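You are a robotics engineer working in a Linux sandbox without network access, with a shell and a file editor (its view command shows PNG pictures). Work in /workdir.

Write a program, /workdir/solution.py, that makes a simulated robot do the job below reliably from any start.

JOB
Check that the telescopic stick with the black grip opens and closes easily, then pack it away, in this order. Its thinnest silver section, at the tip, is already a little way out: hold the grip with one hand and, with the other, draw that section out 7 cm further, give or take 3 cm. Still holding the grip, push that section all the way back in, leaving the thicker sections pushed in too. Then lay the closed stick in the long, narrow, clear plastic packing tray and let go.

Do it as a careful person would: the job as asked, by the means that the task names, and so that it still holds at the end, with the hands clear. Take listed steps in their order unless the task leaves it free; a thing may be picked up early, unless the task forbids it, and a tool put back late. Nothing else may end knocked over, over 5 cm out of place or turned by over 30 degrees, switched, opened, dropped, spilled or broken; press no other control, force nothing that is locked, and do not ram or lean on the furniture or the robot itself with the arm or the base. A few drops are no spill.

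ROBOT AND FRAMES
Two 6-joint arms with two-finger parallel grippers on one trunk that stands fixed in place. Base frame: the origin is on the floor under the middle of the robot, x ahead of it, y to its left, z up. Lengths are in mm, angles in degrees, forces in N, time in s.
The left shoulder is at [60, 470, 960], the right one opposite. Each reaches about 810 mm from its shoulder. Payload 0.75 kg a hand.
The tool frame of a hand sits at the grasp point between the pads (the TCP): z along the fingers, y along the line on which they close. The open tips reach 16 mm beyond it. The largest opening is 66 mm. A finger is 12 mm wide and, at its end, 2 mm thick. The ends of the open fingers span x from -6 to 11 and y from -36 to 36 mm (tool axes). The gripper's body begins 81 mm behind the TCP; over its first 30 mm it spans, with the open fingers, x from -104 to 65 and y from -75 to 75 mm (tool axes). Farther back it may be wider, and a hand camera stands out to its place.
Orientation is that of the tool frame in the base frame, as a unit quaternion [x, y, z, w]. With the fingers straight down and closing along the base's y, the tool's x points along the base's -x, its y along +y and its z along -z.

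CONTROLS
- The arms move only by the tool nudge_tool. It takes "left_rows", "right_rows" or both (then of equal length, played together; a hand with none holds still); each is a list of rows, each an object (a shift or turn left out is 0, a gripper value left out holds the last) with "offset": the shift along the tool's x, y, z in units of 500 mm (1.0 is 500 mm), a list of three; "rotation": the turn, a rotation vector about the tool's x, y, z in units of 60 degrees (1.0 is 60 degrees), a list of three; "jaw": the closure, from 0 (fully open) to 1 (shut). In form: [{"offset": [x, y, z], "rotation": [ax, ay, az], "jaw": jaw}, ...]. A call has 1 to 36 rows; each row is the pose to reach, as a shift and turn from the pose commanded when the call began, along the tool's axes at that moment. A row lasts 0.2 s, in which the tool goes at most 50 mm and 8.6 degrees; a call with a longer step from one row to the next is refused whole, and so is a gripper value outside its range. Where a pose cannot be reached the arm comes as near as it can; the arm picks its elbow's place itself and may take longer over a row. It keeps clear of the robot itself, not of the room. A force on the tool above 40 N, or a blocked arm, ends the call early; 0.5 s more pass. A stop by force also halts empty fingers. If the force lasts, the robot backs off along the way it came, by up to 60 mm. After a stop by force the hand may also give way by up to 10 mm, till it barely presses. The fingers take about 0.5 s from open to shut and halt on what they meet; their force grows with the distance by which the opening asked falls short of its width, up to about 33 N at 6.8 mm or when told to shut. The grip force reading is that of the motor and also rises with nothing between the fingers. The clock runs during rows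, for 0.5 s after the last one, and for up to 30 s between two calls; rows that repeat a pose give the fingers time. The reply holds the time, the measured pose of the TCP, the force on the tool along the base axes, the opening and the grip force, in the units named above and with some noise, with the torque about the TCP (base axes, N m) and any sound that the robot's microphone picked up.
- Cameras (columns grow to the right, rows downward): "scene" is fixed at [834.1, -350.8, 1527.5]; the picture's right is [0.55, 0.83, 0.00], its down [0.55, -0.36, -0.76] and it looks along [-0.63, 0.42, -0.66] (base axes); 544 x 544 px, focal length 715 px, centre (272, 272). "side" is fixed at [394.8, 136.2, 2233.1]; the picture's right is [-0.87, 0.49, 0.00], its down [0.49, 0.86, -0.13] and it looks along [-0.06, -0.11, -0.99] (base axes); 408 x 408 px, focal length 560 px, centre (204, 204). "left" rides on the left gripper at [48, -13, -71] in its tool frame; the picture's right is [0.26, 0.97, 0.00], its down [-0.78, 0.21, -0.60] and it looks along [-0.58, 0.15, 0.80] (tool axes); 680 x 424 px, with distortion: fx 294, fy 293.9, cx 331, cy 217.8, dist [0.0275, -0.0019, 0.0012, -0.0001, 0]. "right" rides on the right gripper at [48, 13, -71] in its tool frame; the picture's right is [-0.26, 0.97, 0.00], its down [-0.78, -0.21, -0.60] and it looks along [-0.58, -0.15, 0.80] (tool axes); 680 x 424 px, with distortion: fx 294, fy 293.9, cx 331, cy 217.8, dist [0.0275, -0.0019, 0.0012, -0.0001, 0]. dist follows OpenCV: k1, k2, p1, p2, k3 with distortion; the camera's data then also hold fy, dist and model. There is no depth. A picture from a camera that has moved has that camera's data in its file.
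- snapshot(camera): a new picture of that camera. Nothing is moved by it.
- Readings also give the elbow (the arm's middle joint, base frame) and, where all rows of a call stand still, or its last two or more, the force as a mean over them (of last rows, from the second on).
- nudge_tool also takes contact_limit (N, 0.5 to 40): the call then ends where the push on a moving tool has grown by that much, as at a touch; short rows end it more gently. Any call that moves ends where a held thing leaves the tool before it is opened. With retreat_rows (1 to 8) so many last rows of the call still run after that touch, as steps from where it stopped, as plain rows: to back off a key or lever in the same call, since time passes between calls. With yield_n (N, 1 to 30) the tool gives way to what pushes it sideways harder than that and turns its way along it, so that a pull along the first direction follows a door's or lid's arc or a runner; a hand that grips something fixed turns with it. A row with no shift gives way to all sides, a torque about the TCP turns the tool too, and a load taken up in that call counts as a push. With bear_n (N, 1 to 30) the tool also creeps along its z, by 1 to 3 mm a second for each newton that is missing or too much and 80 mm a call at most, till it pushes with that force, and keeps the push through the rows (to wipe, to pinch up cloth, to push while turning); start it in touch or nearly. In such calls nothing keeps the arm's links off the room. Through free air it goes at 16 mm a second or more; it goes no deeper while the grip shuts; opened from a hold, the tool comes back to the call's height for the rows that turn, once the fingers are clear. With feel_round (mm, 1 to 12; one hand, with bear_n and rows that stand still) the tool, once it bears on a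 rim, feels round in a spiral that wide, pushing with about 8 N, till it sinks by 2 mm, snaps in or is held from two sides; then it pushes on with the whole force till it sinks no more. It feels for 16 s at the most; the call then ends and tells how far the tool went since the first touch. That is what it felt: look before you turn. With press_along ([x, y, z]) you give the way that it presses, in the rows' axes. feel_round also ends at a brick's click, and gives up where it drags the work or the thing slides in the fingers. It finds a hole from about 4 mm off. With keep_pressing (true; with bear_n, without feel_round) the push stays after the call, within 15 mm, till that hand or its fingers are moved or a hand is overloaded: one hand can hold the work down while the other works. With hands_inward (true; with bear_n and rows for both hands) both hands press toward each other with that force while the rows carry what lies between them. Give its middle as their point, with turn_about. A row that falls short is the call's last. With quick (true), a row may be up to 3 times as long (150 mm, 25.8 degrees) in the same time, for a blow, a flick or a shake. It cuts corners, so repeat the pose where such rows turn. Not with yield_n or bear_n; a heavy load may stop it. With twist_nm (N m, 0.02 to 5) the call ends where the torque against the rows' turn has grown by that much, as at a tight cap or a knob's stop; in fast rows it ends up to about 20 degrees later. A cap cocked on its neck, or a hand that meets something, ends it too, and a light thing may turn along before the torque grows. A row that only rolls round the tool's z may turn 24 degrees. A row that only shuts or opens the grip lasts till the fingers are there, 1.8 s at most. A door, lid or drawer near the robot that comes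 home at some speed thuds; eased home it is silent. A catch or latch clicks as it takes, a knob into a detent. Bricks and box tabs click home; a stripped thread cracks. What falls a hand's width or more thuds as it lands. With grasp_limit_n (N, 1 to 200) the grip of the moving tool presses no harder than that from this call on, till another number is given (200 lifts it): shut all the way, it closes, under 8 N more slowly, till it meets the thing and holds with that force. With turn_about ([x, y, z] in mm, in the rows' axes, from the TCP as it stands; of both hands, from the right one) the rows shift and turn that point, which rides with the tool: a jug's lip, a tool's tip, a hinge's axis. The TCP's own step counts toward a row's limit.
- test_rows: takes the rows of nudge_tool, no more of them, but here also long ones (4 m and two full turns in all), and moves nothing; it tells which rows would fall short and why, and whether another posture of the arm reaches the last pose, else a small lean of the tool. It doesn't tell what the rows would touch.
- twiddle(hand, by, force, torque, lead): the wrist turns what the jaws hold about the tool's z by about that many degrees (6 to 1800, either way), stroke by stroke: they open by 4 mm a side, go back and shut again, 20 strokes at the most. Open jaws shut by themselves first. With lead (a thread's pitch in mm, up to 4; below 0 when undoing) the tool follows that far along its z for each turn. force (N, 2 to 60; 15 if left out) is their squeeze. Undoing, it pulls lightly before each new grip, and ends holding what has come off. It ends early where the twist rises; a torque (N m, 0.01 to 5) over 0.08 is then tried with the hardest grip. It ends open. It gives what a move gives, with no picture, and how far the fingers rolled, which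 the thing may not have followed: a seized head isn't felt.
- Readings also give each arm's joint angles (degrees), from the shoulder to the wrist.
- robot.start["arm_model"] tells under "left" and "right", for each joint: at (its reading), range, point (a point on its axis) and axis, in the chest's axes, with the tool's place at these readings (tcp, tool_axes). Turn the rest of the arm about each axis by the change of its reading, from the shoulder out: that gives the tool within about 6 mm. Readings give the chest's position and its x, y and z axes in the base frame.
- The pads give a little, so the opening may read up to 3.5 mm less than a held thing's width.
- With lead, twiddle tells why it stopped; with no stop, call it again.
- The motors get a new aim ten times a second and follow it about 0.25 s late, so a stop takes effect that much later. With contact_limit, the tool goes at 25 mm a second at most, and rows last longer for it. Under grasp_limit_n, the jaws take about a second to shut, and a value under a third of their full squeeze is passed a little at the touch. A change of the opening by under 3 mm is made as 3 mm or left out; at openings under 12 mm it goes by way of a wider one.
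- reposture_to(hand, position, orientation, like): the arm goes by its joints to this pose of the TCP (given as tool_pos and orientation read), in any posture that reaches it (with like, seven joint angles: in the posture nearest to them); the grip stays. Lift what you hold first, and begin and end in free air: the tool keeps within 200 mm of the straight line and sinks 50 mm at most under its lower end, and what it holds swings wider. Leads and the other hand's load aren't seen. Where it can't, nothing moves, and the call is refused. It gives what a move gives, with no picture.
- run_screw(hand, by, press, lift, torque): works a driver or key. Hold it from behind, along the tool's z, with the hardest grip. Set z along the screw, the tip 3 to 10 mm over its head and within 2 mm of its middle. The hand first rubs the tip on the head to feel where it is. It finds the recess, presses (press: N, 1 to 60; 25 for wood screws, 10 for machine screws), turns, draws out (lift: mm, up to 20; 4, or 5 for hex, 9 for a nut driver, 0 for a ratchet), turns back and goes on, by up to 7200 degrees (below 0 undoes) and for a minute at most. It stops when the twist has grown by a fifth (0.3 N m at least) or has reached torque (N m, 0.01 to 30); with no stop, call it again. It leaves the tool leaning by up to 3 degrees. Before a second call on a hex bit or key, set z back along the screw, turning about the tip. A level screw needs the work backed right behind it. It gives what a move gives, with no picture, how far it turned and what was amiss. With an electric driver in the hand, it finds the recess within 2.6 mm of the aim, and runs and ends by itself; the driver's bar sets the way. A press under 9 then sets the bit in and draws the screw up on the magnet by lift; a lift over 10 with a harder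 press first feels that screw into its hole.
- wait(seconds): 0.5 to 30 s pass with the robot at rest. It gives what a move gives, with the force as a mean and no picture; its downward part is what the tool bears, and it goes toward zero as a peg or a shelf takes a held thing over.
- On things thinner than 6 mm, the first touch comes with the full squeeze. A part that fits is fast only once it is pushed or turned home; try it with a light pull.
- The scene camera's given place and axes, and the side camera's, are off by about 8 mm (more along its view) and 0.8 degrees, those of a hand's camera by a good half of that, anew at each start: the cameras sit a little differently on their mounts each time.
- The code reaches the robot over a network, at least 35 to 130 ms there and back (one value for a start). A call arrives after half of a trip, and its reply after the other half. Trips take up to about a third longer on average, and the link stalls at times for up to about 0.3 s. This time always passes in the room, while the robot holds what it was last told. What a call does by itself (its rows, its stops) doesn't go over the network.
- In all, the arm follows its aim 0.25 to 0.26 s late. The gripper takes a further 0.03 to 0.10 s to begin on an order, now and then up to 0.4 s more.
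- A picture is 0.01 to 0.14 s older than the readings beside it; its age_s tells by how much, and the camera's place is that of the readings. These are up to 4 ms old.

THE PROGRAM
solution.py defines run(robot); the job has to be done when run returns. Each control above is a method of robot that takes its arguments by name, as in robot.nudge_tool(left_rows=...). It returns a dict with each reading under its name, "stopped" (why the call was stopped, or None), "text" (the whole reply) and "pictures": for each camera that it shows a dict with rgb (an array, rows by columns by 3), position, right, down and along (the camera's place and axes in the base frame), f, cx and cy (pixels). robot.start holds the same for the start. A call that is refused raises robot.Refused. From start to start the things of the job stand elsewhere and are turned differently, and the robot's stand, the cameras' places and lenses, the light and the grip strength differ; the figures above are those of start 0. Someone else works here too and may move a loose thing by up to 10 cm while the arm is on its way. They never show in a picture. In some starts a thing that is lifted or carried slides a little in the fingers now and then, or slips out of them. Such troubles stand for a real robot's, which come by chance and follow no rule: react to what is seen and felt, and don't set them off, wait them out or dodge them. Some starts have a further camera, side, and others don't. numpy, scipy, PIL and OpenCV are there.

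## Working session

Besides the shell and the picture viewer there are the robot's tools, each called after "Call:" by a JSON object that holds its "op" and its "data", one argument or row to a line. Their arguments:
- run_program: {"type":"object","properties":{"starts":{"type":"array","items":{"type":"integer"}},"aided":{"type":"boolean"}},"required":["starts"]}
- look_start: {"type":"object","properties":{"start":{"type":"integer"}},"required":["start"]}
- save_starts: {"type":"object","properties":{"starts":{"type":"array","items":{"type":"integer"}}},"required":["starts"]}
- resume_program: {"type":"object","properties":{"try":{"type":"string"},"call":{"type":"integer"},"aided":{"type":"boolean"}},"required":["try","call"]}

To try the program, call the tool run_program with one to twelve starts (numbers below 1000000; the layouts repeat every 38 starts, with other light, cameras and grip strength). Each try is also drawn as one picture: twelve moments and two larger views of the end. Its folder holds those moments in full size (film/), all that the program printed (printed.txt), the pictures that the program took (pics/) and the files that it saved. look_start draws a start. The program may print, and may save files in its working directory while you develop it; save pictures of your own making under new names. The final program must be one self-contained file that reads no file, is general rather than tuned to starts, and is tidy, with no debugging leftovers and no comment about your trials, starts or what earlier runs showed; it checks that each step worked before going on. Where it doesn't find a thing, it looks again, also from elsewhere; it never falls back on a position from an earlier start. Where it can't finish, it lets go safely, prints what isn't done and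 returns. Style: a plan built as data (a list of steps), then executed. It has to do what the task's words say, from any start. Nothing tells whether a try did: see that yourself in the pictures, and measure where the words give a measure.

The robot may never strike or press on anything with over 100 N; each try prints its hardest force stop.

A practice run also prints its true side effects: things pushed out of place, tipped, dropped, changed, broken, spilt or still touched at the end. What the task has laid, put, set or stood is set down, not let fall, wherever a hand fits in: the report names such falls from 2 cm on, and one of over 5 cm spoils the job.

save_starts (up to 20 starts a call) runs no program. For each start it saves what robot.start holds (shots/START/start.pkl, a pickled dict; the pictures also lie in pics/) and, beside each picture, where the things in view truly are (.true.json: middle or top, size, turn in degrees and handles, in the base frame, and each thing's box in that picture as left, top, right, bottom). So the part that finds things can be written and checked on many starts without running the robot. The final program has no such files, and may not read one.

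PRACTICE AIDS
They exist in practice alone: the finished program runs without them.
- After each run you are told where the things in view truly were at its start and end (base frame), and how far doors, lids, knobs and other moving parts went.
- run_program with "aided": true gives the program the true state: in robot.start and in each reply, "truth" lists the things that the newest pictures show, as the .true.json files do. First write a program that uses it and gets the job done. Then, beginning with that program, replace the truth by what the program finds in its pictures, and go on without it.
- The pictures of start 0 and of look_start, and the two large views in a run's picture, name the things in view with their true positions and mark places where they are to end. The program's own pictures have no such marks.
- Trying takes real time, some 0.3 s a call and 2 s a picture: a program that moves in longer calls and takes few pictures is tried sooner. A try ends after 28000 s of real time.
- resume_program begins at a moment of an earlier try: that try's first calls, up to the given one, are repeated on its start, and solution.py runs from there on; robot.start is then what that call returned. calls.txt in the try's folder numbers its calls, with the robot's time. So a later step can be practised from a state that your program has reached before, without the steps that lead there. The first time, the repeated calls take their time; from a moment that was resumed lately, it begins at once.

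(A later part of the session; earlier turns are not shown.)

Call:
{"op": "run_program", "data": {
  "starts": [0,1,2,4,5,6],
  "aided": true
}}

```text
start 0: the program ran to its end; ended at 162 s after 160 calls; force stops 0; side effects: none; picture: runs/018_start0/film.png
truly, at the start (base frame, mm): telescopic stick middle [406.0, 138.0, 940.0], turned -79.0 degrees; stick tip section middle [392.0, 63.0, 940.0], slid to 35.0 (shut 0.0, open 218.0); clear packing tray middle [490.0, 5.0, 937.0], turned -84.0 degrees; stick fourth section middle [402.0, 118.0, 940.0], slid to 0.0 (shut 0.0, open 218.0); stick third section middle [403.0, 122.0, 940.0], slid to 0.0 (shut 0.0, open 218.0); stick second section middle [404.0, 126.0, 940.0], slid to 0.0 (shut 0.0, open 218.0); stick first section middle [404.0, 130.0, 940.0], slid to 0.0 (shut 0.0, open 218.0); foam windscreen middle [198.0, 382.0, 1300.0], turned 72.0 degrees; microphone middle [236.0, 412.0, 1254.0], turned to 0.0 degrees (shut 0.0, open 25.0); wrist cord middle [496.0, 280.0, 932.0]; zip case lid middle [462.0, 355.0, 945.0], turned to 167.3 degrees (shut 0.0, open 178.0); lid pocket cord middle [466.0, 357.0, 950.0]; white charging lead middle [445.0, 375.0, 940.0]; lid pocket cord middle [482.0, 358.0, 950.0]; camera light button middle [630.0, 89.0, 956.0], slid to -0.0 (shut 0.0, open 2.0); camera power button middle [632.0, 72.0, 956.0], slid to -0.0 (shut 0.0, open 2.0)
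truly, at the end (base frame, mm): telescopic stick middle [493.0, 23.0, 945.0], turned 6.0 degrees; stick tip section middle [497.0, -19.0, 945.0], slid to 0.0 (shut 0.0, open 218.0); clear packing tray middle [491.0, 5.0, 937.0], turned -84.0 degrees; mirror tip middle [645.0, -175.0, 952.0], turned 68.0 degrees; stick fourth section middle [495.0, 2.0, 945.0], slid to 0.0 (shut 0.0, open 218.0); stick third section middle [495.0, 6.0, 945.0], slid to 0.0 (shut 0.0, open 218.0); stick second section middle [494.0, 10.0, 945.0], slid to 0.0 (shut 0.0, open 218.0); magnet tip middle [660.0, -130.0, 956.0], turned 63.0 degrees; stick first section middle [494.0, 14.0, 945.0], slid to 0.0 (shut 0.0, open 218.0); hook tip middle [645.0, -85.0, 960.0], turned 59.0 degrees; practice drain pipe middle [698.0, -490.0, 990.0], turned 90.0 degrees; wrist cord middle [441.0, 175.0, 938.0]; camera power button middle [632.0, 72.0, 956.0], slid to -0.0 (shut 0.0, open 2.0); steel parts dish middle [770.0, -85.0, 944.0], turned 90.0 degrees; practice wall middle [460.0, -710.0, 1080.0], turned 90.0 degrees; inspection camera middle [630.0, 89.0, 943.0], turned 98.0 degrees
truly, parts that move: stick tip section slides from 0 (shut) to 218 (open) mm: 35 at the start, -0 to 106.3 on the way, 0 at the end; stick fourth section slides from 0 (shut) to 218 (open) mm: 0 at the start, 0 to 0.6 on the way, 0 at the end; stick third section slides from 0 (shut) to 218 (open) mm: 0 at the start, 0 to 0.5 on the way, 0 at the end; stick second section slides from 0 (shut) to 218 (open) mm: 0 at the start, 0 to 0.5 on the way, 0 at the end; stick first section slides from 0 (shut) to 218 (open) mm: 0 at the start, 0 to 0.4 on the way, 0 at the end; microphone turns from 0 (shut) to 25 (open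) degrees: 0 at the start, 0 to 0 on the way, 0 at the end; zip case lid turns from 0 (shut) to 178 (open) degrees: 167.3 at the start, 167.3 to 167.3 on the way, 167.3 at the end; camera light button slides from 0 (shut) to 2 (open) mm: -0 at the start, -0 to -0 on the way, -0 at the end
DROP at hold_out 1 # 60 [397.4 -22.1 965.2]
width after 0.0
Setback while trying to hold the tip out to the right hand: the stick slipped out of the fingers.
The stick has been opened and closed, and lies in the tray.

start 1: the program ran to its end; ended at 185 s after 176 calls; force stops 0; side effects: none; picture: runs/018_start1/film.png
truly, at the start (base frame, mm): telescopic stick middle [406.0, 188.0, 940.0], turned -79.0 degrees; stick tip section middle [392.0, 113.0, 940.0], slid to 35.0 (shut 0.0, open 218.0); clear packing tray middle [551.0, -32.0, 937.0], turned 96.0 degrees; wrist cord middle [496.0, 330.0, 932.0]; zip case lid middle [462.0, 405.0, 945.0], turned to 167.3 degrees (shut 0.0, open 178.0); lid pocket cord middle [466.0, 407.0, 950.0]; white charging lead middle [445.0, 425.0, 940.0]; lid pocket cord middle [482.0, 408.0, 950.0]; lid pocket cord middle [495.0, 410.0, 950.0]; quick start card middle [496.0, 410.0, 943.0], turned 95.0 degrees; lid pocket cord middle [508.0, 411.0, 950.0]; mirror tip middle [645.0, -125.0, 952.0], turned 68.0 degrees; hook tip middle [645.0, -35.0, 960.0], turned 59.0 degrees; small white plug middle [504.0, 421.0, 944.0], turned 95.0 degrees; camera light button middle [630.0, 139.0, 956.0], slid to -0.0 (shut 0.0, open 2.0); camera power button middle [632.0, 122.0, 956.0], slid to -0.0 (shut 0.0, open 2.0)
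truly, at the end (base frame, mm): telescopic stick middle [552.0, -15.0, 945.0], turned 6.0 degrees; stick tip section middle [557.0, -57.0, 945.0], slid to 0.0 (shut 0.0, open 218.0); clear packing tray middle [550.0, -32.0, 937.0], turned 96.0 degrees; stick fourth section middle [554.0, -36.0, 945.0], slid to 0.0 (shut 0.0, open 218.0); mirror tip middle [645.0, -125.0, 952.0], turned 68.0 degrees; stick third section middle [554.0, -32.0, 945.0], slid to 0.0 (shut 0.0, open 218.0); stick second section middle [553.0, -28.0, 945.0], slid to 0.0 (shut 0.0, open 218.0); stick first section middle [553.0, -24.0, 945.0], slid to 0.0 (shut 0.0, open 218.0); magnet tip middle [660.0, -80.0, 956.0], turned 63.0 degrees; practice drain pipe middle [698.0, -440.0, 990.0], turned 90.0 degrees; hook tip middle [645.0, -35.0, 960.0], turned 59.0 degrees; practice wall middle [460.0, -660.0, 1080.0], turned 90.0 degrees; practice wall hatch middle [520.0, -658.0, 1014.0], turned to 0.0 degrees (shut 0.0, open 130.0)
truly, parts that move: stick tip section slides from 0 (shut) to 218 (open) mm: 35 at the start, -0 to 104.6 on the way, 0 at the end; zip case lid turns from 0 (shut) to 178 (open) degrees: 167.3 at the start, 167.3 to 167.3 on the way, 167.3 at the end; camera light button slides from 0 (shut) to 2 (open) mm: -0 at the start, -0 to -0 on the way, -0 at the end; camera power button slides from 0 (shut) to 2 (open) mm: -0 at the start, -0 to -0 on the way, -0 at the end; practice wall hatch turns from 0 (shut) to 130 (open) degrees: 0 at the start, 0 to 0 on the way, 0 at the end; viewer power button slides from 0 (shut) to 2 (open) mm: -0 at the start, -0 to -0 on the way, -0 at the end; stick first section slides from 0 (shut) to 218 (open) mm: 0 at the start, 0 to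 0.5 on the way, 0 at the end; stick fourth section slides from 0 (shut) to 218 (open) mm: 0 at the start, 0 to 0.6 on the way, 0 at the end
DROP at draw 3 # 80 [432.8 -56.  963.6]
width after 0.0
Setback while trying to draw the tip section out by 7 cm: the stick slipped out of the fingers.
The stick has been opened and closed, and lies in the tray.

start 2: the program ran to its end; ended at 281 s after 279 calls; force stops 0; side effects: none; picture: runs/018_start2/film.png
truly, at the start (base frame, mm): telescopic stick middle [456.0, 88.0, 940.0], turned -79.0 degrees; stick tip section middle [442.0, 13.0, 940.0], slid to 35.0 (shut 0.0, open 218.0); clear packing tray middle [612.0, -89.0, 937.0], turned -92.0 degrees; stick fourth section middle [452.0, 68.0, 940.0], slid to 0.0 (shut 0.0, open 218.0); stick third section middle [453.0, 72.0, 940.0], slid to 0.0 (shut 0.0, open 218.0); stick second section middle [454.0, 76.0, 940.0], slid to 0.0 (shut 0.0, open 218.0); stick first section middle [454.0, 80.0, 940.0], slid to 0.0 (shut 0.0, open 218.0); microphone mute switch middle [319.0, 354.0, 1250.0], slid to 0.0 (shut 0.0, open 10.0); foam windscreen middle [248.0, 332.0, 1300.0], turned 72.0 degrees; microphone middle [286.0, 362.0, 1254.0], turned to 0.0 degrees (shut 0.0, open 25.0); wrist cord middle [546.0, 230.0, 932.0]; zip case lid middle [512.0, 305.0, 945.0], turned to 167.3 degrees (shut 0.0, open 178.0); lid pocket cord middle [516.0, 307.0, 950.0]; white charging lead middle [495.0, 325.0, 940.0]; lid pocket cord middle [532.0, 308.0, 950.0]; lid pocket cord middle [545.0, 310.0, 950.0]
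truly, at the end (base frame, mm): telescopic stick middle [617.0, -71.0, 944.0], turned -1.0 degrees; stick tip section middle [617.0, -113.0, 944.0], slid to 0.0 (shut 0.0, open 218.0); clear packing tray middle [614.0, -89.0, 937.0], turned -91.0 degrees; stick fourth section middle [617.0, -92.0, 944.0], slid to 0.0 (shut 0.0, open 218.0); stick third section middle [617.0, -88.0, 944.0], slid to 0.0 (shut 0.0, open 218.0); stick second section middle [617.0, -84.0, 944.0], slid to 0.0 (shut 0.0, open 218.0); stick first section middle [617.0, -80.0, 944.0], slid to 0.0 (shut 0.0, open 218.0); mirror tip middle [695.0, -225.0, 952.0], turned 68.0 degrees; magnet tip middle [710.0, -180.0, 956.0], turned 63.0 degrees; hook tip middle [695.0, -135.0, 960.0], turned 59.0 degrees; inspection camera middle [680.0, 39.0, 943.0], turned 98.0 degrees; practice drain pipe middle [748.0, -540.0, 990.0], turned 90.0 degrees
truly, parts that move: stick tip section slides from 0 (shut) to 218 (open) mm: 35 at the start, -0 to 116.5 on the way, 0 at the end; stick fourth section slides from 0 (shut) to 218 (open) mm: 0 at the start, 0 to 0.6 on the way, 0 at the end; stick third section slides from 0 (shut) to 218 (open) mm: 0 at the start, 0 to 0.6 on the way, 0 at the end; stick second section slides from 0 (shut) to 218 (open) mm: 0 at the start, 0 to 0.5 on the way, 0 at the end; stick first section slides from 0 (shut) to 218 (open) mm: 0 at the start, 0 to 0.8 on the way, 0 at the end; microphone mute switch slides from 0 (shut) to 10 (open) mm: 0 at the start, 0 to 0 on the way, 0 at the end; microphone turns from 0 (shut) to 25 (open) degrees: 0 at the start, 0 to 0 on the way, 0 at the end; zip case lid turns from 0 (shut) to 178 (open) degrees: 167.3 at the start, 167.3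 to 167.4 on the way, 167.4 at the end
DROP at push 1 # 62 [466.7  85.2 968.9]
width after 0.0
Setback while trying to push the tip section all the way in: the stick slipped out of the fingers.
  !! 121 row 3 (right hand): the held thing left the tool; the commanded  []
Setback while trying to draw the tip section out by 7 cm: the right hand did not get hold of the stick.
The stick has been opened and closed, and lies in the tray.

start 4: the program ran to its end; ended at 161 s after 172 calls; force stops 0; side effects: none; picture: runs/018_start4/film.png
truly, at the start (base frame, mm): telescopic stick middle [456.0, 188.0, 940.0], turned -79.0 degrees; stick tip section middle [442.0, 113.0, 940.0], slid to 35.0 (shut 0.0, open 218.0); clear packing tray middle [626.0, 66.0, 937.0], turned 91.0 degrees; stick second section middle [454.0, 176.0, 940.0], slid to 0.0 (shut 0.0, open 218.0); stick first section middle [454.0, 180.0, 940.0], slid to 0.0 (shut 0.0, open 218.0); microphone middle [286.0, 462.0, 1254.0], turned to 0.0 degrees (shut 0.0, open 25.0); wrist cord middle [546.0, 330.0, 932.0]; zip case lid middle [512.0, 405.0, 945.0], turned to 167.3 degrees (shut 0.0, open 178.0); lid pocket cord middle [516.0, 407.0, 950.0]; white charging lead middle [495.0, 425.0, 940.0]; lid pocket cord middle [532.0, 408.0, 950.0]; lid pocket cord middle [545.0, 410.0, 950.0]; quick start card middle [546.0, 410.0, 943.0], turned 95.0 degrees; lid pocket cord middle [558.0, 411.0, 950.0]; small white plug middle [554.0, 421.0, 944.0], turned 95.0 degrees; big white plug middle [549.0, 435.0, 941.0], turned 95.0 degrees
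truly, at the end (base frame, mm): telescopic stick middle [622.0, 83.0, 944.0], turned -2.0 degrees; stick tip section middle [621.0, 41.0, 944.0], slid to 0.0 (shut 0.0, open 218.0); clear packing tray middle [622.0, 66.0, 937.0], turned 90.0 degrees; mirror tip middle [695.0, -125.0, 952.0], turned 68.0 degrees; magnet tip middle [710.0, -80.0, 956.0], turned 63.0 degrees; practice drain pipe middle [748.0, -440.0, 990.0], turned 90.0 degrees; practice wall middle [510.0, -660.0, 1080.0], turned 90.0 degrees; hook tip middle [695.0, -35.0, 960.0], turned 59.0 degrees; stick fourth section middle [622.0, 62.0, 944.0], slid to 0.0 (shut 0.0, open 218.0); stick third section middle [622.0, 66.0, 944.0], slid to 0.0 (shut 0.0, open 218.0); stick second section middle [622.0, 70.0, 944.0], slid to 0.0 (shut 0.0, open 218.0); stick first section middle [622.0, 74.0, 944.0], slid to 0.0 (shut 0.0, open 218.0)
truly, parts that move: stick tip section slides from 0 (shut) to 218 (open) mm: 35 at the start, -0 to 103 on the way, 0 at the end; stick second section slides from 0 (shut) to 218 (open) mm: 0 at the start, 0 to 0.5 on the way, 0 at the end; stick first section slides from 0 (shut) to 218 (open) mm: 0 at the start, 0 to 0.4 on the way, 0 at the end; microphone turns from 0 (shut) to 25 (open) degrees: 0 at the start, 0 to 0 on the way, 0 at the end; zip case lid turns from 0 (shut) to 178 (open) degrees: 167.3 at the start, 167.3 to 167.3 on the way, 167.3 at the end; camera power button slides from 0 (shut) to 2 (open) mm: -0 at the start, -0 to -0 on the way, -0 at the end; camera light button slides from 0 (shut) to 2 (open) mm: -0 at the start, -0 to -0 on the way, -0 at the end; viewer power button slides from 0 (shut) to 2 (open) mm: -0 at the start, -0 to -0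 on the way, -0 at the end
DROP at pack 3 # 113 [489.   -0.3 959.6]
width after 0.0
Setback while trying to lay the stick in the tray: the stick slipped out of the fingers.
The stick has been opened and closed, and lies in the tray.

start 5: the program ran to its end; ended at 150 s after 136 calls; force stops 0; side effects: none; picture: runs/018_start5/film.png
truly, at the start (base frame, mm): telescopic stick middle [456.0, 188.0, 940.0], turned -79.0 degrees; stick tip section middle [442.0, 113.0, 940.0], slid to 35.0 (shut 0.0, open 218.0); clear packing tray middle [605.0, 62.0, 937.0], turned -92.0 degrees; stick second section middle [454.0, 176.0, 940.0], slid to 0.0 (shut 0.0, open 218.0); stick first section middle [454.0, 180.0, 940.0], slid to 0.0 (shut 0.0, open 218.0); microphone middle [286.0, 462.0, 1254.0], turned to 0.0 degrees (shut 0.0, open 25.0); wrist cord middle [546.0, 330.0, 932.0]; zip case lid middle [512.0, 405.0, 945.0], turned to 167.3 degrees (shut 0.0, open 178.0); lid pocket cord middle [516.0, 407.0, 950.0]; white charging lead middle [495.0, 425.0, 940.0]; lid pocket cord middle [532.0, 408.0, 950.0]; lid pocket cord middle [545.0, 410.0, 950.0]; quick start card middle [546.0, 410.0, 943.0], turned 95.0 degrees; lid pocket cord middle [558.0, 411.0, 950.0]; small white plug middle [554.0, 421.0, 944.0], turned 95.0 degrees; big white plug middle [549.0, 435.0, 941.0], turned 95.0 degrees
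truly, at the end (base frame, mm): telescopic stick middle [607.0, 75.0, 944.0], turned 178.0 degrees; stick tip section middle [606.0, 33.0, 944.0], slid to 0.0 (shut 0.0, open 218.0); clear packing tray middle [608.0, 62.0, 937.0], turned -91.0 degrees; mirror tip middle [695.0, -125.0, 952.0], turned 68.0 degrees; magnet tip middle [710.0, -80.0, 956.0], turned 63.0 degrees; practice drain pipe middle [748.0, -440.0, 990.0], turned 90.0 degrees; practice wall middle [510.0, -660.0, 1080.0], turned 90.0 degrees; hook tip middle [695.0, -35.0, 960.0], turned 59.0 degrees; stick fourth section middle [607.0, 54.0, 944.0], slid to 0.0 (shut 0.0, open 218.0); stick third section middle [607.0, 58.0, 944.0], slid to 0.0 (shut 0.0, open 218.0); stick second section middle [607.0, 62.0, 944.0], slid to 0.0 (shut 0.0, open 218.0); stick first section middle [607.0, 66.0, 944.0], slid to 0.0 (shut 0.0, open 218.0)
truly, parts that move: stick tip section slides from 0 (shut) to 218 (open) mm: 35 at the start, -0 to 102.3 on the way, 0 at the end; stick second section slides from 0 (shut) to 218 (open) mm: 0 at the start, 0 to 0.5 on the way, 0 at the end; stick first section slides from 0 (shut) to 218 (open) mm: 0 at the start, 0 to 0.4 on the way, 0 at the end; microphone turns from 0 (shut) to 25 (open) degrees: 0 at the start, 0 to 0 on the way, 0 at the end; zip case lid turns from 0 (shut) to 178 (open) degrees: 167.3 at the start, 167.3 to 167.3 on the way, 167.3 at the end; camera power button slides from 0 (shut) to 2 (open) mm: -0 at the start, -0 to -0 on the way, -0 at the end; camera light button slides from 0 (shut) to 2 (open) mm: -0 at the start, -0 to -0 on the way, -0 at the end; viewer power button slides from 0 (shut) to 2 (open) mm: -0 at the start, -0 to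 -0 on the way, -0 at the end
DROP at pack 6 # 120 [615.5  76.5 961.2]
width after 0.0
Setback while trying to lay the stick in the tray: the stick slipped out of the fingers.
The stick has been opened and closed, and lies in the tray.

start 6: the program ran to its end; ended at 139 s after 136 calls; force stops 0; side effects: stick is still touched; picture: runs/018_start6/film.png
truly, at the start (base frame, mm): telescopic stick middle [456.0, 238.0, 940.0], turned -79.0 degrees; stick tip section middle [442.0, 163.0, 940.0], slid to 35.0 (shut 0.0, open 218.0); clear packing tray middle [571.0, 9.0, 937.0], turned 90.0 degrees; microphone middle [286.0, 512.0, 1254.0], turned to 0.0 degrees (shut 0.0, open 25.0); wrist cord middle [546.0, 380.0, 932.0]; zip case lid middle [512.0, 455.0, 945.0], turned to 167.3 degrees (shut 0.0, open 178.0); white charging lead middle [495.0, 475.0, 940.0]; quick start card middle [546.0, 460.0, 943.0], turned 95.0 degrees; small white plug middle [554.0, 471.0, 944.0], turned 95.0 degrees; big white plug middle [549.0, 485.0, 941.0], turned 95.0 degrees; camera light button middle [680.0, 189.0, 956.0], slid to -0.0 (shut 0.0, open 2.0); camera power button middle [682.0, 172.0, 956.0], slid to -0.0 (shut 0.0, open 2.0); inspection camera middle [680.0, 189.0, 943.0], turned 98.0 degrees; zip case middle [504.0, 542.0, 940.0], turned 95.0 degrees; mirror tip middle [695.0, -75.0, 952.0], turned 68.0 degrees
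truly, at the end (base frame, mm): telescopic stick middle [479.0, -6.0, 949.0], turned 101.0 degrees; stick tip section middle [479.0, -150.0, 959.0], slid to 101.9 (shut 0.0, open 218.0); clear packing tray middle [571.0, 9.0, 937.0], turned 90.0 degrees; stick first section middle [479.0, -15.0, 950.0], slid to -0.0 (shut 0.0, open 218.0); stick second section middle [479.0, -19.0, 950.0], slid to 0.4 (shut 0.0, open 218.0); stick third section middle [479.0, -23.0, 950.0], slid to 0.5 (shut 0.0, open 218.0); stick fourth section middle [479.0, -28.0, 951.0], slid to 0.5 (shut 0.0, open 218.0); wrist cord middle [485.0, 194.0, 932.0]; hook tip middle [695.0, 15.0, 960.0], turned 59.0 degrees; magnet tip middle [710.0, -30.0, 956.0], turned 63.0 degrees; mirror tip middle [695.0, -75.0, 952.0], turned 68.0 degrees; camera power button middle [682.0, 172.0, 956.0], slid to -0.0 (shut 0.0, open 2.0); inspection camera middle [680.0, 189.0, 943.0], turned 98.0 degrees; camera light button middle [680.0, 189.0, 956.0], slid to -0.0 (shut 0.0, open 2.0); practice drain pipe middle [748.0, -390.0, 990.0], turned 90.0 degrees; meter pin cover middle [707.0, -526.0, 942.0], turned 100.0 degrees
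truly, parts that move: stick tip section slides from 0 (shut) to 218 (open) mm: 35 at the start, 35 to 101.9 on the way, 101.9 at the end; microphone turns from 0 (shut) to 25 (open) degrees: 0 at the start, 0 to 0 on the way, 0 at the end; zip case lid turns from 0 (shut) to 178 (open) degrees: 167.3 at the start, 167.3 to 167.3 on the way, 167.3 at the end; camera light button slides from 0 (shut) to 2 (open) mm: -0 at the start, -0 to -0 on the way, -0 at the end; camera power button slides from 0 (shut) to 2 (open) mm: -0 at the start, -0 to -0 on the way, -0 at the end; practice wall hatch turns from 0 (shut) to 130 (open) degrees: 0 at the start, 0 to 0 on the way, 0 at the end; viewer power button slides from 0 (shut) to 2 (open) mm: -0 at the start, -0 to -0 on the way, -0 at the end; stick fourth section slides from 0 (shut) to 218 (open) mm: 0 at the start, 0 to 0.5 on the way, 0.5 at the end
DROP at push 3 # 129 [478.4 -11.  966.8]
width after 0.0
Setback while trying to push the tip section all the way in: the stick slipped out of the fingers.
Traceback (most recent call last):
  File "solution.py", line 1388, in run
  File "solution.py", line 1313, in run
  File "solution.py", line 1398, in g
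  File "solution.py", line 1380, in g
  File "solution.py", line 1203, in find
  File "solution.py", line 1203, in <genexpr>
  File "solution.py", line 1352, in _update
  File "solution.py", line 754, in update
  File "solution.py", line 749, in guesses
  File "solution.py", line 728, in search
  File "solution.py", line 549, in search_table
IndexError: index 164 is out of bounds for axis 2 with size 153
```

```bash
cd /workdir && awk '/DROP/{f=1} f' runs/018_start2/dbg.txt | grep -v "tray \[" | cut -c1-230 | awk 'NR<=110' | grep -v "^        .*/.*x.*/24" 
```

```text
DROP at push 1 # 62 [466.7  85.2 968.9]
width after 0.0
 > #66 let_go
Setback while trying to push the tip section all the way in: the stick slipped out of the fingers.
== find #67 t72.3 cal['left'] play [0.3 1.8 0.5 0.2 0.2 0.3] [0.2 1.6 0.8 0.4 0.3 0.3]
   #71 stick [466.9  83.3 940.3] yaw-90.0 dip0.1 out105.3 |T [462.  83. 941.] yaw-41.0 tip147.0 dz-2.0
        left:35/36 x21/21 c0.49 s1.0 | right:52/53 x30/31 c0.40 s0.8 | scene:45/48 x24/27 c0.42 s1.2 | side:40/51 x26/35 c0.39 s1.2
        left:BAD 0/0 x0/0 c0.00 s0.0 | right:BAD 9/10 x4/4 c0.11 s0.7 | scene:76/76 x36/36 c0.52 s0.2 | side:76/76 x36/36 c0.50 s0.1
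== take_grip #71 t72.3 cal['left'] 
   #72 move right [ 465.9 -185.2  982.3] miss[-2.4 -0.8  0.1] 0.2deg n1 F[-3.1 -1.4 -3.2] elbow1248
 > #73 close_on left -28 p0
   #74 move left [466.9 111.3 983.4] miss[-0.5  1.8  0.6] 0.3deg n1 F[ 2.2 -0.5 -0.4] elbow1188
   #77 stick [467.   83.3 940.3] yaw-90.0 dip0.2 out105.2 |T [462.  83. 941.] yaw-41.0 tip147.0 dz-2.0
        left:37/39 x23/23 c0.51 s0.4 | scene:51/53 x29/31 c0.44 s0.7 | side:43/51 x27/35 c0.43 s0.5
        left:BAD 2/3 x1/1 c0.35 s0.2 | scene:76/76 x36/36 c0.52 s0.1 | side:76/76 x36/36 c0.50 s0.1
   #78 move left [467.  111.3 968.4] miss[-0.2  0.3 -0.5] 0.1deg n1 F[11.4 -9.3  5.1] elbow1187
   #81 stick [467.   83.3 940.4] yaw-90.0 dip0.2 out105.2 |T [462.  83. 941.] yaw-41.0 tip147.0 dz-2.0
        left:33/35 x21/21 c0.51 s0.3 | scene:49/52 x28/31 c0.44 s0.5 | side:41/50 x27/36 c0.43 s0.4
        left:BAD 0/0 x0/0 c0.00 s0.0 | scene:76/76 x36/36 c0.52 s0.1 | side:76/76 x36/36 c0.50 s0.1
   #82 move left [467.  111.3 948.5] miss[-0.3  0.5 -0.6] 0.3deg n1 F[-12.8  12.4  -6.7] elbow1187
   #85 stick [467.   83.3 940.4] yaw-90.0 dip0.3 out105.2 |T [462.  83. 941.] yaw-41.0 tip147.0 dz-2.0
        left:22/23 x10/10 c0.52 s0.4 | scene:46/49 x28/31 c0.43 s0.4 | side:41/50 x27/35 c0.43 s0.3
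        left:BAD 0/0 x0/0 c0.00 s0.0 | scene:76/76 x36/36 c0.52 s0.1 | side:76/76 x36/36 c0.50 s0.1
   width 20.0 force 21.1
== hold_out #86 t84.8 cal['left'] 
 > #86 lift
   #87 move left [467.5 110.3 974.8] miss[-0.2 -0.2 -1.3] 0.5deg n1 F[-13.9  12.7  -8.7] elbow1184
   #90 stick [467.   81.9 965.2] yaw-90.0 dip0.3 out105.2 |T [462.  82. 966.] yaw-54.0 tip148.0 dz-2.0
        left:17/19 x10/10 c0.58 s1.1 | scene:47/48 x30/31 c0.49 s0.4 | side:42/51 x26/34 c0.49 s0.3
        left:BAD 0/0 x0/0 c0.00 s0.0 | scene:76/76 x36/36 c0.52 s0.1 | side:76/76 x36/36 c0.50 s0.1
== draw_tip #90 t87.2 cal['left'] 
 > #90 slide_tip 34.71440061983453 10
 > #90 close_on right 266 p32
   #93 move right [ 467.4 -189.8 1008.5] miss[-0.2  1.5 -2.3] 0.3deg n1 F[-3.3 -0.2 -3.4] elbow1249
   #96 stick [467.2  81.6 966. ] yaw-90.0 dip0.3 out105.1 |T [462.  82. 966.] yaw-59.0 tip148.0 dz-1.0
        right:30/30 x30/30 c0.46 s0.2 | scene:46/48 x29/31 c0.48 s0.3 | side:42/50 x26/34 c0.50 s0.2
        right:19/20 x7/7 c0.23 s1.2 | scene:76/76 x36/36 c0.52 s0.2 | side:76/76 x36/36 c0.50 s0.1
   #99 move right [ 468.1 -190.2  992.9] miss[ 0.8 -0.9  0.6] 0.3deg n2 F[-1.9 -1.2 -1.8] elbow1248
   #102 stick [467.3  81.3 966.4] yaw-90.0 dip0.4 out105.4 |T [462.  82. 966.] yaw-62.0 tip148.0 dz-1.0
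        right:27/27 x27/27 c0.48 s0.5 | scene:45/47 x28/30 c0.48 s0.4 | side:42/50 x26/34 c0.50 s0.3
        right:BAD 16/16 x5/5 c0.17 s0.5 | scene:76/76 x36/36 c0.52 s0.1 | side:76/76 x36/36 c0.50 s0.1
   #103 move right [ 467.3 -190.2  973.1] miss[-1.   0.7 -0.8] 0.1deg n1 F[ 2.7 -0.1 -0.4] elbow1246
   #106 stick [467.3  81.4 966.4] yaw-90.0 dip0.4 out105.3 |T [462.  82. 967.] yaw-63.0 tip148.0 dz-2.0
        right:27/27 x27/27 c0.46 s0.4 | scene:42/45 x25/28 c0.48 s0.5 | side:42/50 x26/34 c0.52 s0.2
        right:BAD 11/11 x5/5 c0.14 s0.5 | scene:76/76 x36/36 c0.52 s0.1 | side:76/76 x36/36 c0.50 s0.1
   width 12.8 force 20.7
   #113 stick [468.   82.7 963.9] yaw-90.4 dip0.7 out36.1 |T [463.  83. 964.] yaw-57.0 tip79.0 dz-1.0
        right:29/29 x29/29 c0.52 s0.4 | left:20/22 x13/13 c0.53 s0.3 | scene:45/45 x28/28 c0.47 s0.4 | side:43/47 x27/30 c0.48 s0.2
        right:BAD 10/10 x5/5 c0.14 s0.5 | left:BAD 0/0 x0/0 c0.00 s0.0 | scene:76/76 x36/36 c0.52 s0.1 | side:76/76 x36/36 c0.50 s0.1
 > #113 slide_tip 104.71440061983452 12
 > #113 close_on right 197 p32
   #116 move right [ 466.6 -119.9  970. ] miss[-1.1 -0.4 -0.1] 0.6deg n3 F[-8.  -4.  -6.3] elbow1235
   #119 stick [467.8  82.5 963.6] yaw-90.4 dip0.7 out36.1 |T [462.  83. 964.] yaw-58.0 tip79.0 dz-2.0
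        right:28/28 x28/28 c0.52 s0.3 | scene:47/47 x30/30 c0.48 s0.3 | side:47/51 x31/34 c0.48 s0.3
        right:BAD 10/10 x5/5 c0.14 s0.6 | scene:76/76 x36/36 c0.52 s0.1 | side:76/76 x36/36 c0.50 s0.1
   width 12.6 force 20.8
  !! 121 row 3 (right hand): the held thing left the tool; the commanded  []
   #126 stick [467.7  82.4 962. ] yaw-90.4 dip3.2 out36.2 |T [462.  83. 962.] yaw-78.0 tip79.2 dz-5.0
        right:18/20 x18/20 c0.37 s1.5 | left:27/30 x20/21 c0.49 s0.2 | scene:37/37 x20/20 c0.43 s0.2 | side:36/47 x20/30 c0.37 s0.2 | right:18/20 x18/20 c0.38 s0.5 | left:27/30 x20/21 c0.49 s0.6 | scene:37/37 x20/20 c0.43 s0.2 | s
        right:BAD 12/12 x6/6 c0.11 s0.4 | left:BAD 0/0 x0/0 c0.00 s0.0 | scene:76/76 x36/36 c0.52 s0.1 | side:76/76 x36/36 c0.50 s0.1
 > #126 close_on right 197 p32
   #127 move right [ 466.2 -120.3  959.3] miss[0.2 0.8 0.1] 0.4deg n1 F[-6.  -4.2 -2.9] elbow1235
   #130 stick [467.7  82.4 961.8] yaw-90.4 dip3.3 out36.2 |T [462.  83. 962.] yaw-78.0 tip79.2 dz-5.0
        right:28/28 x28/28 c0.54 s0.3 | scene:45/45 x28/28 c0.46 s0.2 | side:46/51 x30/34 c0.48 s0.3
        right:9/9 x6/6 c0.21 s0.3 | scene:76/76 x36/36 c0.52 s0.1 | side:76/76 x36/36 c0.50 s0.1
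   width 12.8 force 20.7
   #137 stick [466.8  81.  961.4] yaw-90.4 dip3.9 out117.6 |T [461.  81. 962.] yaw-78.0 tip160.5 dz-12.0
        right:BAD 3/33 x2/29 c0.12 s2.8 | left:27/30 x20/21 c0.49 s0.3 | scene:43/46 x26/29 c0.45 s1.6 | side:45/51 x29/34 c0.48 s1.0 | right:BAD 33/49 x5/21 c0.36 s5.4 | left:BAD 18/41 x10/30 c0.30 s2.0 | scene:42/45 x25/28 c0.44
        right:BAD 5/5 x4/4 c0.29 s0.3 | left:BAD 0/1 x0/1 c0.19 s0.0 | scene:76/76 x36/36 c0.52 s0.1 | side:76/76 x36/36 c0.50 s0.1
 > #137 close_on right 279 p32
   #138 move right [ 464.8 -202.7  950.8] miss[-0.6 -1.   1.1] 0.1deg n1 F[-2.6 -0.9 -0.6] elbow1247
   #141 stick [466.9  81.2 961.3] yaw-90.4 dip3.9 out117.5 |T [462.  82. 961.] yaw-77.0 tip161.4 dz-11.0
        right:27/29 x27/29 c0.40 s0.2 | scene:44/46 x27/29 c0.46 s0.3 | side:43/50 x27/33 c0.49 s0.2
        right:BAD 7/7 x5/5 c0.26 s0.3 | scene:76/76 x36/36 c0.52 s0.1 | side:76/76 x36/36 c0.50 s0.1
   #144 move right [ 465.6 -205.3 1003. ] miss[ 2.3  1.6 -5.3] 0.6deg n1 F[ 6.   1.5 -1.5] elbow1250
Setback while trying to draw the tip section out by 7 cm: the right hand did not get hold of the stick.
== find #144 t134.0 cal['left'] play [0.3 1.8 0.5 0.2 0.2 0.3] [0.2 1.6 0.8 0.4 0.3 0.3]
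   #148 stick [467.1  81.8 960.6] yaw-90.4 dip4.4 out117.2 |T [462.  82. 961.] yaw-78.0 tip160.6 dz-13.0
        left:28/30 x20/21 c0.49 s0.7 | right:29/29 x29/29 c0.41 s0.4 | scene:47/48 x30/31 c0.47 s0.4 | side:42/50 x26/33 c0.49 s0.3
        left:BAD 0/0 x0/0 c0.00 s0.0 | right:BAD 18/18 x5/5 c0.17 s0.6 | scene:76/76 x36/36 c0.52 s0.1 | side:76/76 x36/36 c0.50 s0.1
== hold_out #148 t134.0 cal['left'] 
 > #148 lift
   #150 move left [467.8 110.  975.3] miss[-1.1  0.2 -0.6] 0.2deg n2 F[ 1.3 -1.7 -3.8] elbow1195
   #153 stick [465.7  82.  967.1] yaw-90.5 dip-0.2 out117.3 |T [460.  82. 967.] yaw-8.0 tip160.0 dz0.0
        left:27/30 x20/21 c0.49 s0.6 | scene:47/48 x30/31 c0.47 s0.3 | side:41/50 x27/35 c0.47 s0.6
        left:BAD 3/3 x3/3 c0.29 s1.3 | scene:76/76 x36/36 c0.52 s0.1 | side:76/76 x36/36 c0.50 s0.1
   #154 move right [ 467.  -203.3 1009.1] miss[-0.5  0.1 -1.1] 0.1deg n1 F[8.5 2.8 1.2] elbow1251
 > #154 carry [468.2  67.  967. ] 967.0
   #157 move left [468.6  95.1 975.3] miss[-0.4  0.7 -3.9] 0.3deg n3 F[ 6.4 -6.1 -2.3] elbow1183
   #161 stick [468.2  67.6 962.8] yaw-89.8 dip0.2 out117.1 |T [463.  68. 963.] yaw-33.0 tip160.0 dz-2.0
        left:27/30 x20/21 c0.49 s0.2 | right:28/28 x28/28 c0.48 s0.3 | scene:44/44 x27/27 c0.45 s0.3 | side:39/47 x24/31 c0.45 s0.1
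== draw_tip #161 t144.4 cal['left'] 
 > #161 slide_tip 34.71440061983453 10
 > #161 close_on right 279 p32
   #164 move right [ 468.8 -216.4 1005.3] miss[ 0.2 -0.8  1.9] 0.1deg n1 F[-13.8  -4.   -7. ] elbow1250
   #167 stick [468.1  67.6 963.8] yaw-89.8 dip0.3 out117.6 |T [463.  68. 964.] yaw-33.0 tip160.0 dz-2.0
        right:26/26 x26/26 c0.49 s0.4 | scene:45/48 x28/31 c0.46 s0.6 | side:42/50 x27/34 c0.48 s0.2
        right:26/27 x10/10 c0.22 s0.6 | scene:76/76 x36/36 c0.52 s0.1 | side:76/76 x36/36 c0.50 s0.1
   #169 move right [ 469.5 -216.5  991.5] miss[-0.3  1.3  0.6] 0.5deg n1 F[-1.   0.5 -0.6] elbow1250
   #172 stick [468.3  67.6 964.6] yaw-89.8 dip0.3 out117.6 |T [463.  68. 965.] yaw-34.0 tip160.0 dz-2.0
        right:27/27 x27/27 c0.47 s0.4 | scene:45/46 x28/29 c0.47 s0.5 | side:41/50 x26/34 c0.48 s0.3
        right:BAD 15/15 x5/5 c0.18 s0.5 | scene:76/76 x36/36 c0.52 s0.1 | side:76/76 x36/36 c0.50 s0.1
   #173 move right [ 469.2 -216.3  971.6] miss[-0.2 -0.5  0.7] 0.4deg n1 F[3.8 2.2 1.5] elbow1248
   #176 stick [468.2  67.7 964.9] yaw-89.8 dip0.2 out117.5 |T [463.  68. 965.] yaw-34.0 tip160.0 dz-2.0
        right:25/26 x25/26 c0.44 s0.4 | scene:44/45 x27/28 c0.47 s0.6 | side:42/51 x26/34 c0.49 s0.3
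        right:BAD 10/10 x5/5 c0.16 s0.5 | scene:76/76 x36/36 c0.52 s0.1 | side:76/76 x36/36 c0.50 s0.1
   width 12.8 force 21.0
   #183 stick [468.3  69.2 965.6] yaw-89.9 dip1.7 out36.6 |T [463.  69. 966.] yaw-59.0 tip79.1 dz-3.0
        right:28/28 x28/28 c0.54 s0.7 | left:34/37 x27/28 c0.49 s0.8 | scene:44/45 x27/28 c0.48 s0.2 | side:42/47 x27/31 c0.46 s0.4
```

```bash
cd /workdir && python3 - <<'EOF'
import pickle,numpy as np
log=pickle.load(open('runs/018_start2/log.pkl','rb'))
for i in (107,108,109,120,121,122,131,132,133,142,143):
    n,k,r=log[i]; print(i,n,{a:len(b) for a,b in k.items()} if n!='snapshot' else k,r.get('right_tool_pos'),'w',r.get('right_gripper_width'),r.get('right_grasp_force'),r.get('right_ft_force'),'L',r.get('left_gripper_width'),r.get('left_ft_force'),r['stopped'])
print(log[121][2]['text'][:900])
EOF
python3 dev/pics.py 018_start2 117 123 127 128 138 139 2>&1 | tail -3; cat dev/pics.py | head -20
```

```text
107 nudge_tool {'right_rows': 2} [457.2, -195.1, 974.3] w 12.8 20.7 [3.1, 0.4, 0.0] L 20.0 [12.4, -12.3, 4.7] None
108 nudge_tool {'right_rows': 14} [461.3, -122.7, 971.4] w 12.8 20.9 [-14.7, -12.0, -3.6] L 20.0 [9.6, -5.8, 2.4] None
109 nudge_tool {'right_rows': 2} [461.2, -122.6, 971.5] w 43.7 0.1 [0.7, -0.1, 0.8] L 20.0 [7.5, -6.8, 1.5] None
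120 nudge_tool {'right_rows': 2} [458.0, -127.2, 973.2] w 12.6 20.8 [-1.1, 0.2, 0.0] L 20.0 [4.6, -3.5, 0.5] None
121 nudge_tool {'right_rows': 13} [456.9, -141.0, 975.8] w 0.0 16.8 [3.6, 0.7, 1.2] L 20.0 [-6.2, 5.5, -2.9] stopped in row 3 (right hand): the held thing left the tool; the commanded pose is now the measured one
122 nudge_tool {'right_rows': 2} [457.0, -141.0, 975.7] w 43.6 0.0 [3.7, 1.0, 2.3] L 20.0 [-5.8, 5.4, -3.9] None
131 nudge_tool {'right_rows': 2} [457.7, -125.1, 962.9] w 12.8 20.7 [-2.3, -3.2, -0.2] L 20.0 [-4.5, 3.9, -3.0] None
132 nudge_tool {'right_rows': 15} [453.1, -209.2, 956.2] w 12.8 21.1 [-3.0, 2.3, -0.7] L 20.0 [-3.9, 0.8, -2.1] None
133 nudge_tool {'right_rows': 2} [454.5, -212.0, 955.4] w 43.7 0.1 [-1.5, 0.3, -1.8] L 20.0 [-3.6, 1.4, -2.7] None
142 nudge_tool {'right_rows': 2} [455.6, -210.7, 956.5] w 0.0 16.9 [-5.7, -1.8, -1.3] L 20.0 [-2.2, 1.4, -1.0] None
143 nudge_tool {'right_rows': 2} [455.6, -211.1, 956.3] w 43.6 0.0 [-4.0, -1.9, -1.4] L 20.0 [-2.5, 1.3, -2.4] None
time_s: 114.4
left_tool_pos: [461.9, 110.7, 975.3]
left_orientation: [0.706, 0.708, -0.004, -0.009]
left_ft_force: [-6.2, 5.5, -2.9]
left_wrist_torque: [-0.15, -0.1, -0.02]
left_gripper_width: 20.0
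left_grasp_force: 21.0
left_joint angles: [41.6, 41.9, 0.0, 42.1, 0.4, 97.2, -48.2]
left_elbow: [243.0, 307.0, 1143.9]
right_tool_pos: [456.9, -141.0, 975.8]
right_orientation: [-0.662, 0.698, 0.202, 0.184]
right_ft_force: [3.6, 0.7, 1.2]
right_wrist_torque: [-0.11, 0.32, 0.17]
right_gripper_width: 0.0
right_grasp_force: 16.8
right_joint angles: [29.3, 21.7, 0.0, 82.0, 31.0, 63.7, -68.6]
right_elbow: [205.1, -389.0, 1217.2]
right joints allow a turn about the tool's z of: [240.0, -100.0]
chest position: [-0.0, 0.0, 960.0]
chest axes: [[1.0, 0.0, 0.0], [0.0, 1.0, 0.0], [0.0, 0.0, 1.0]]
stopped in row 3 (right hand): the held thing left the tool; the commanded pose is now the measured one
import sys,pickle,numpy as np,cv2
# pics.py run idx... : montage of snapshots by log index
log=pickle.load(open(f'runs/{sys.argv[1]}/log.pkl','rb'))
ims=[]
for i in map(int,sys.argv[2:]):
    for c,p in log[i][-1].get('pictures',{}).items():
        im=np.ascontiguousarray(p['rgb'][...,::-1]).copy(); cv2.putText(im,f'{i} {c}',(5,20),0,.7,(0,0,255),2); ims.append(im)
cols=2 if len(ims)<=4 else 3
w=max(i.shape[1] for i in ims);h=max(i.shape[0] for i in ims); M=np.zeros((h*-(-len(ims)//cols),w*cols,3),np.uint8)
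for k,i in enumerate(ims): M[k//cols*h:][:i.shape[0],k%cols*w:][:,:i.shape[1]]=i
cv2.imwrite('/tmp/m.png',M)
```

```bash
cd /workdir && python3 dev/pics.py 018_start2 104 117 128 139
```

```text
(no output)
```

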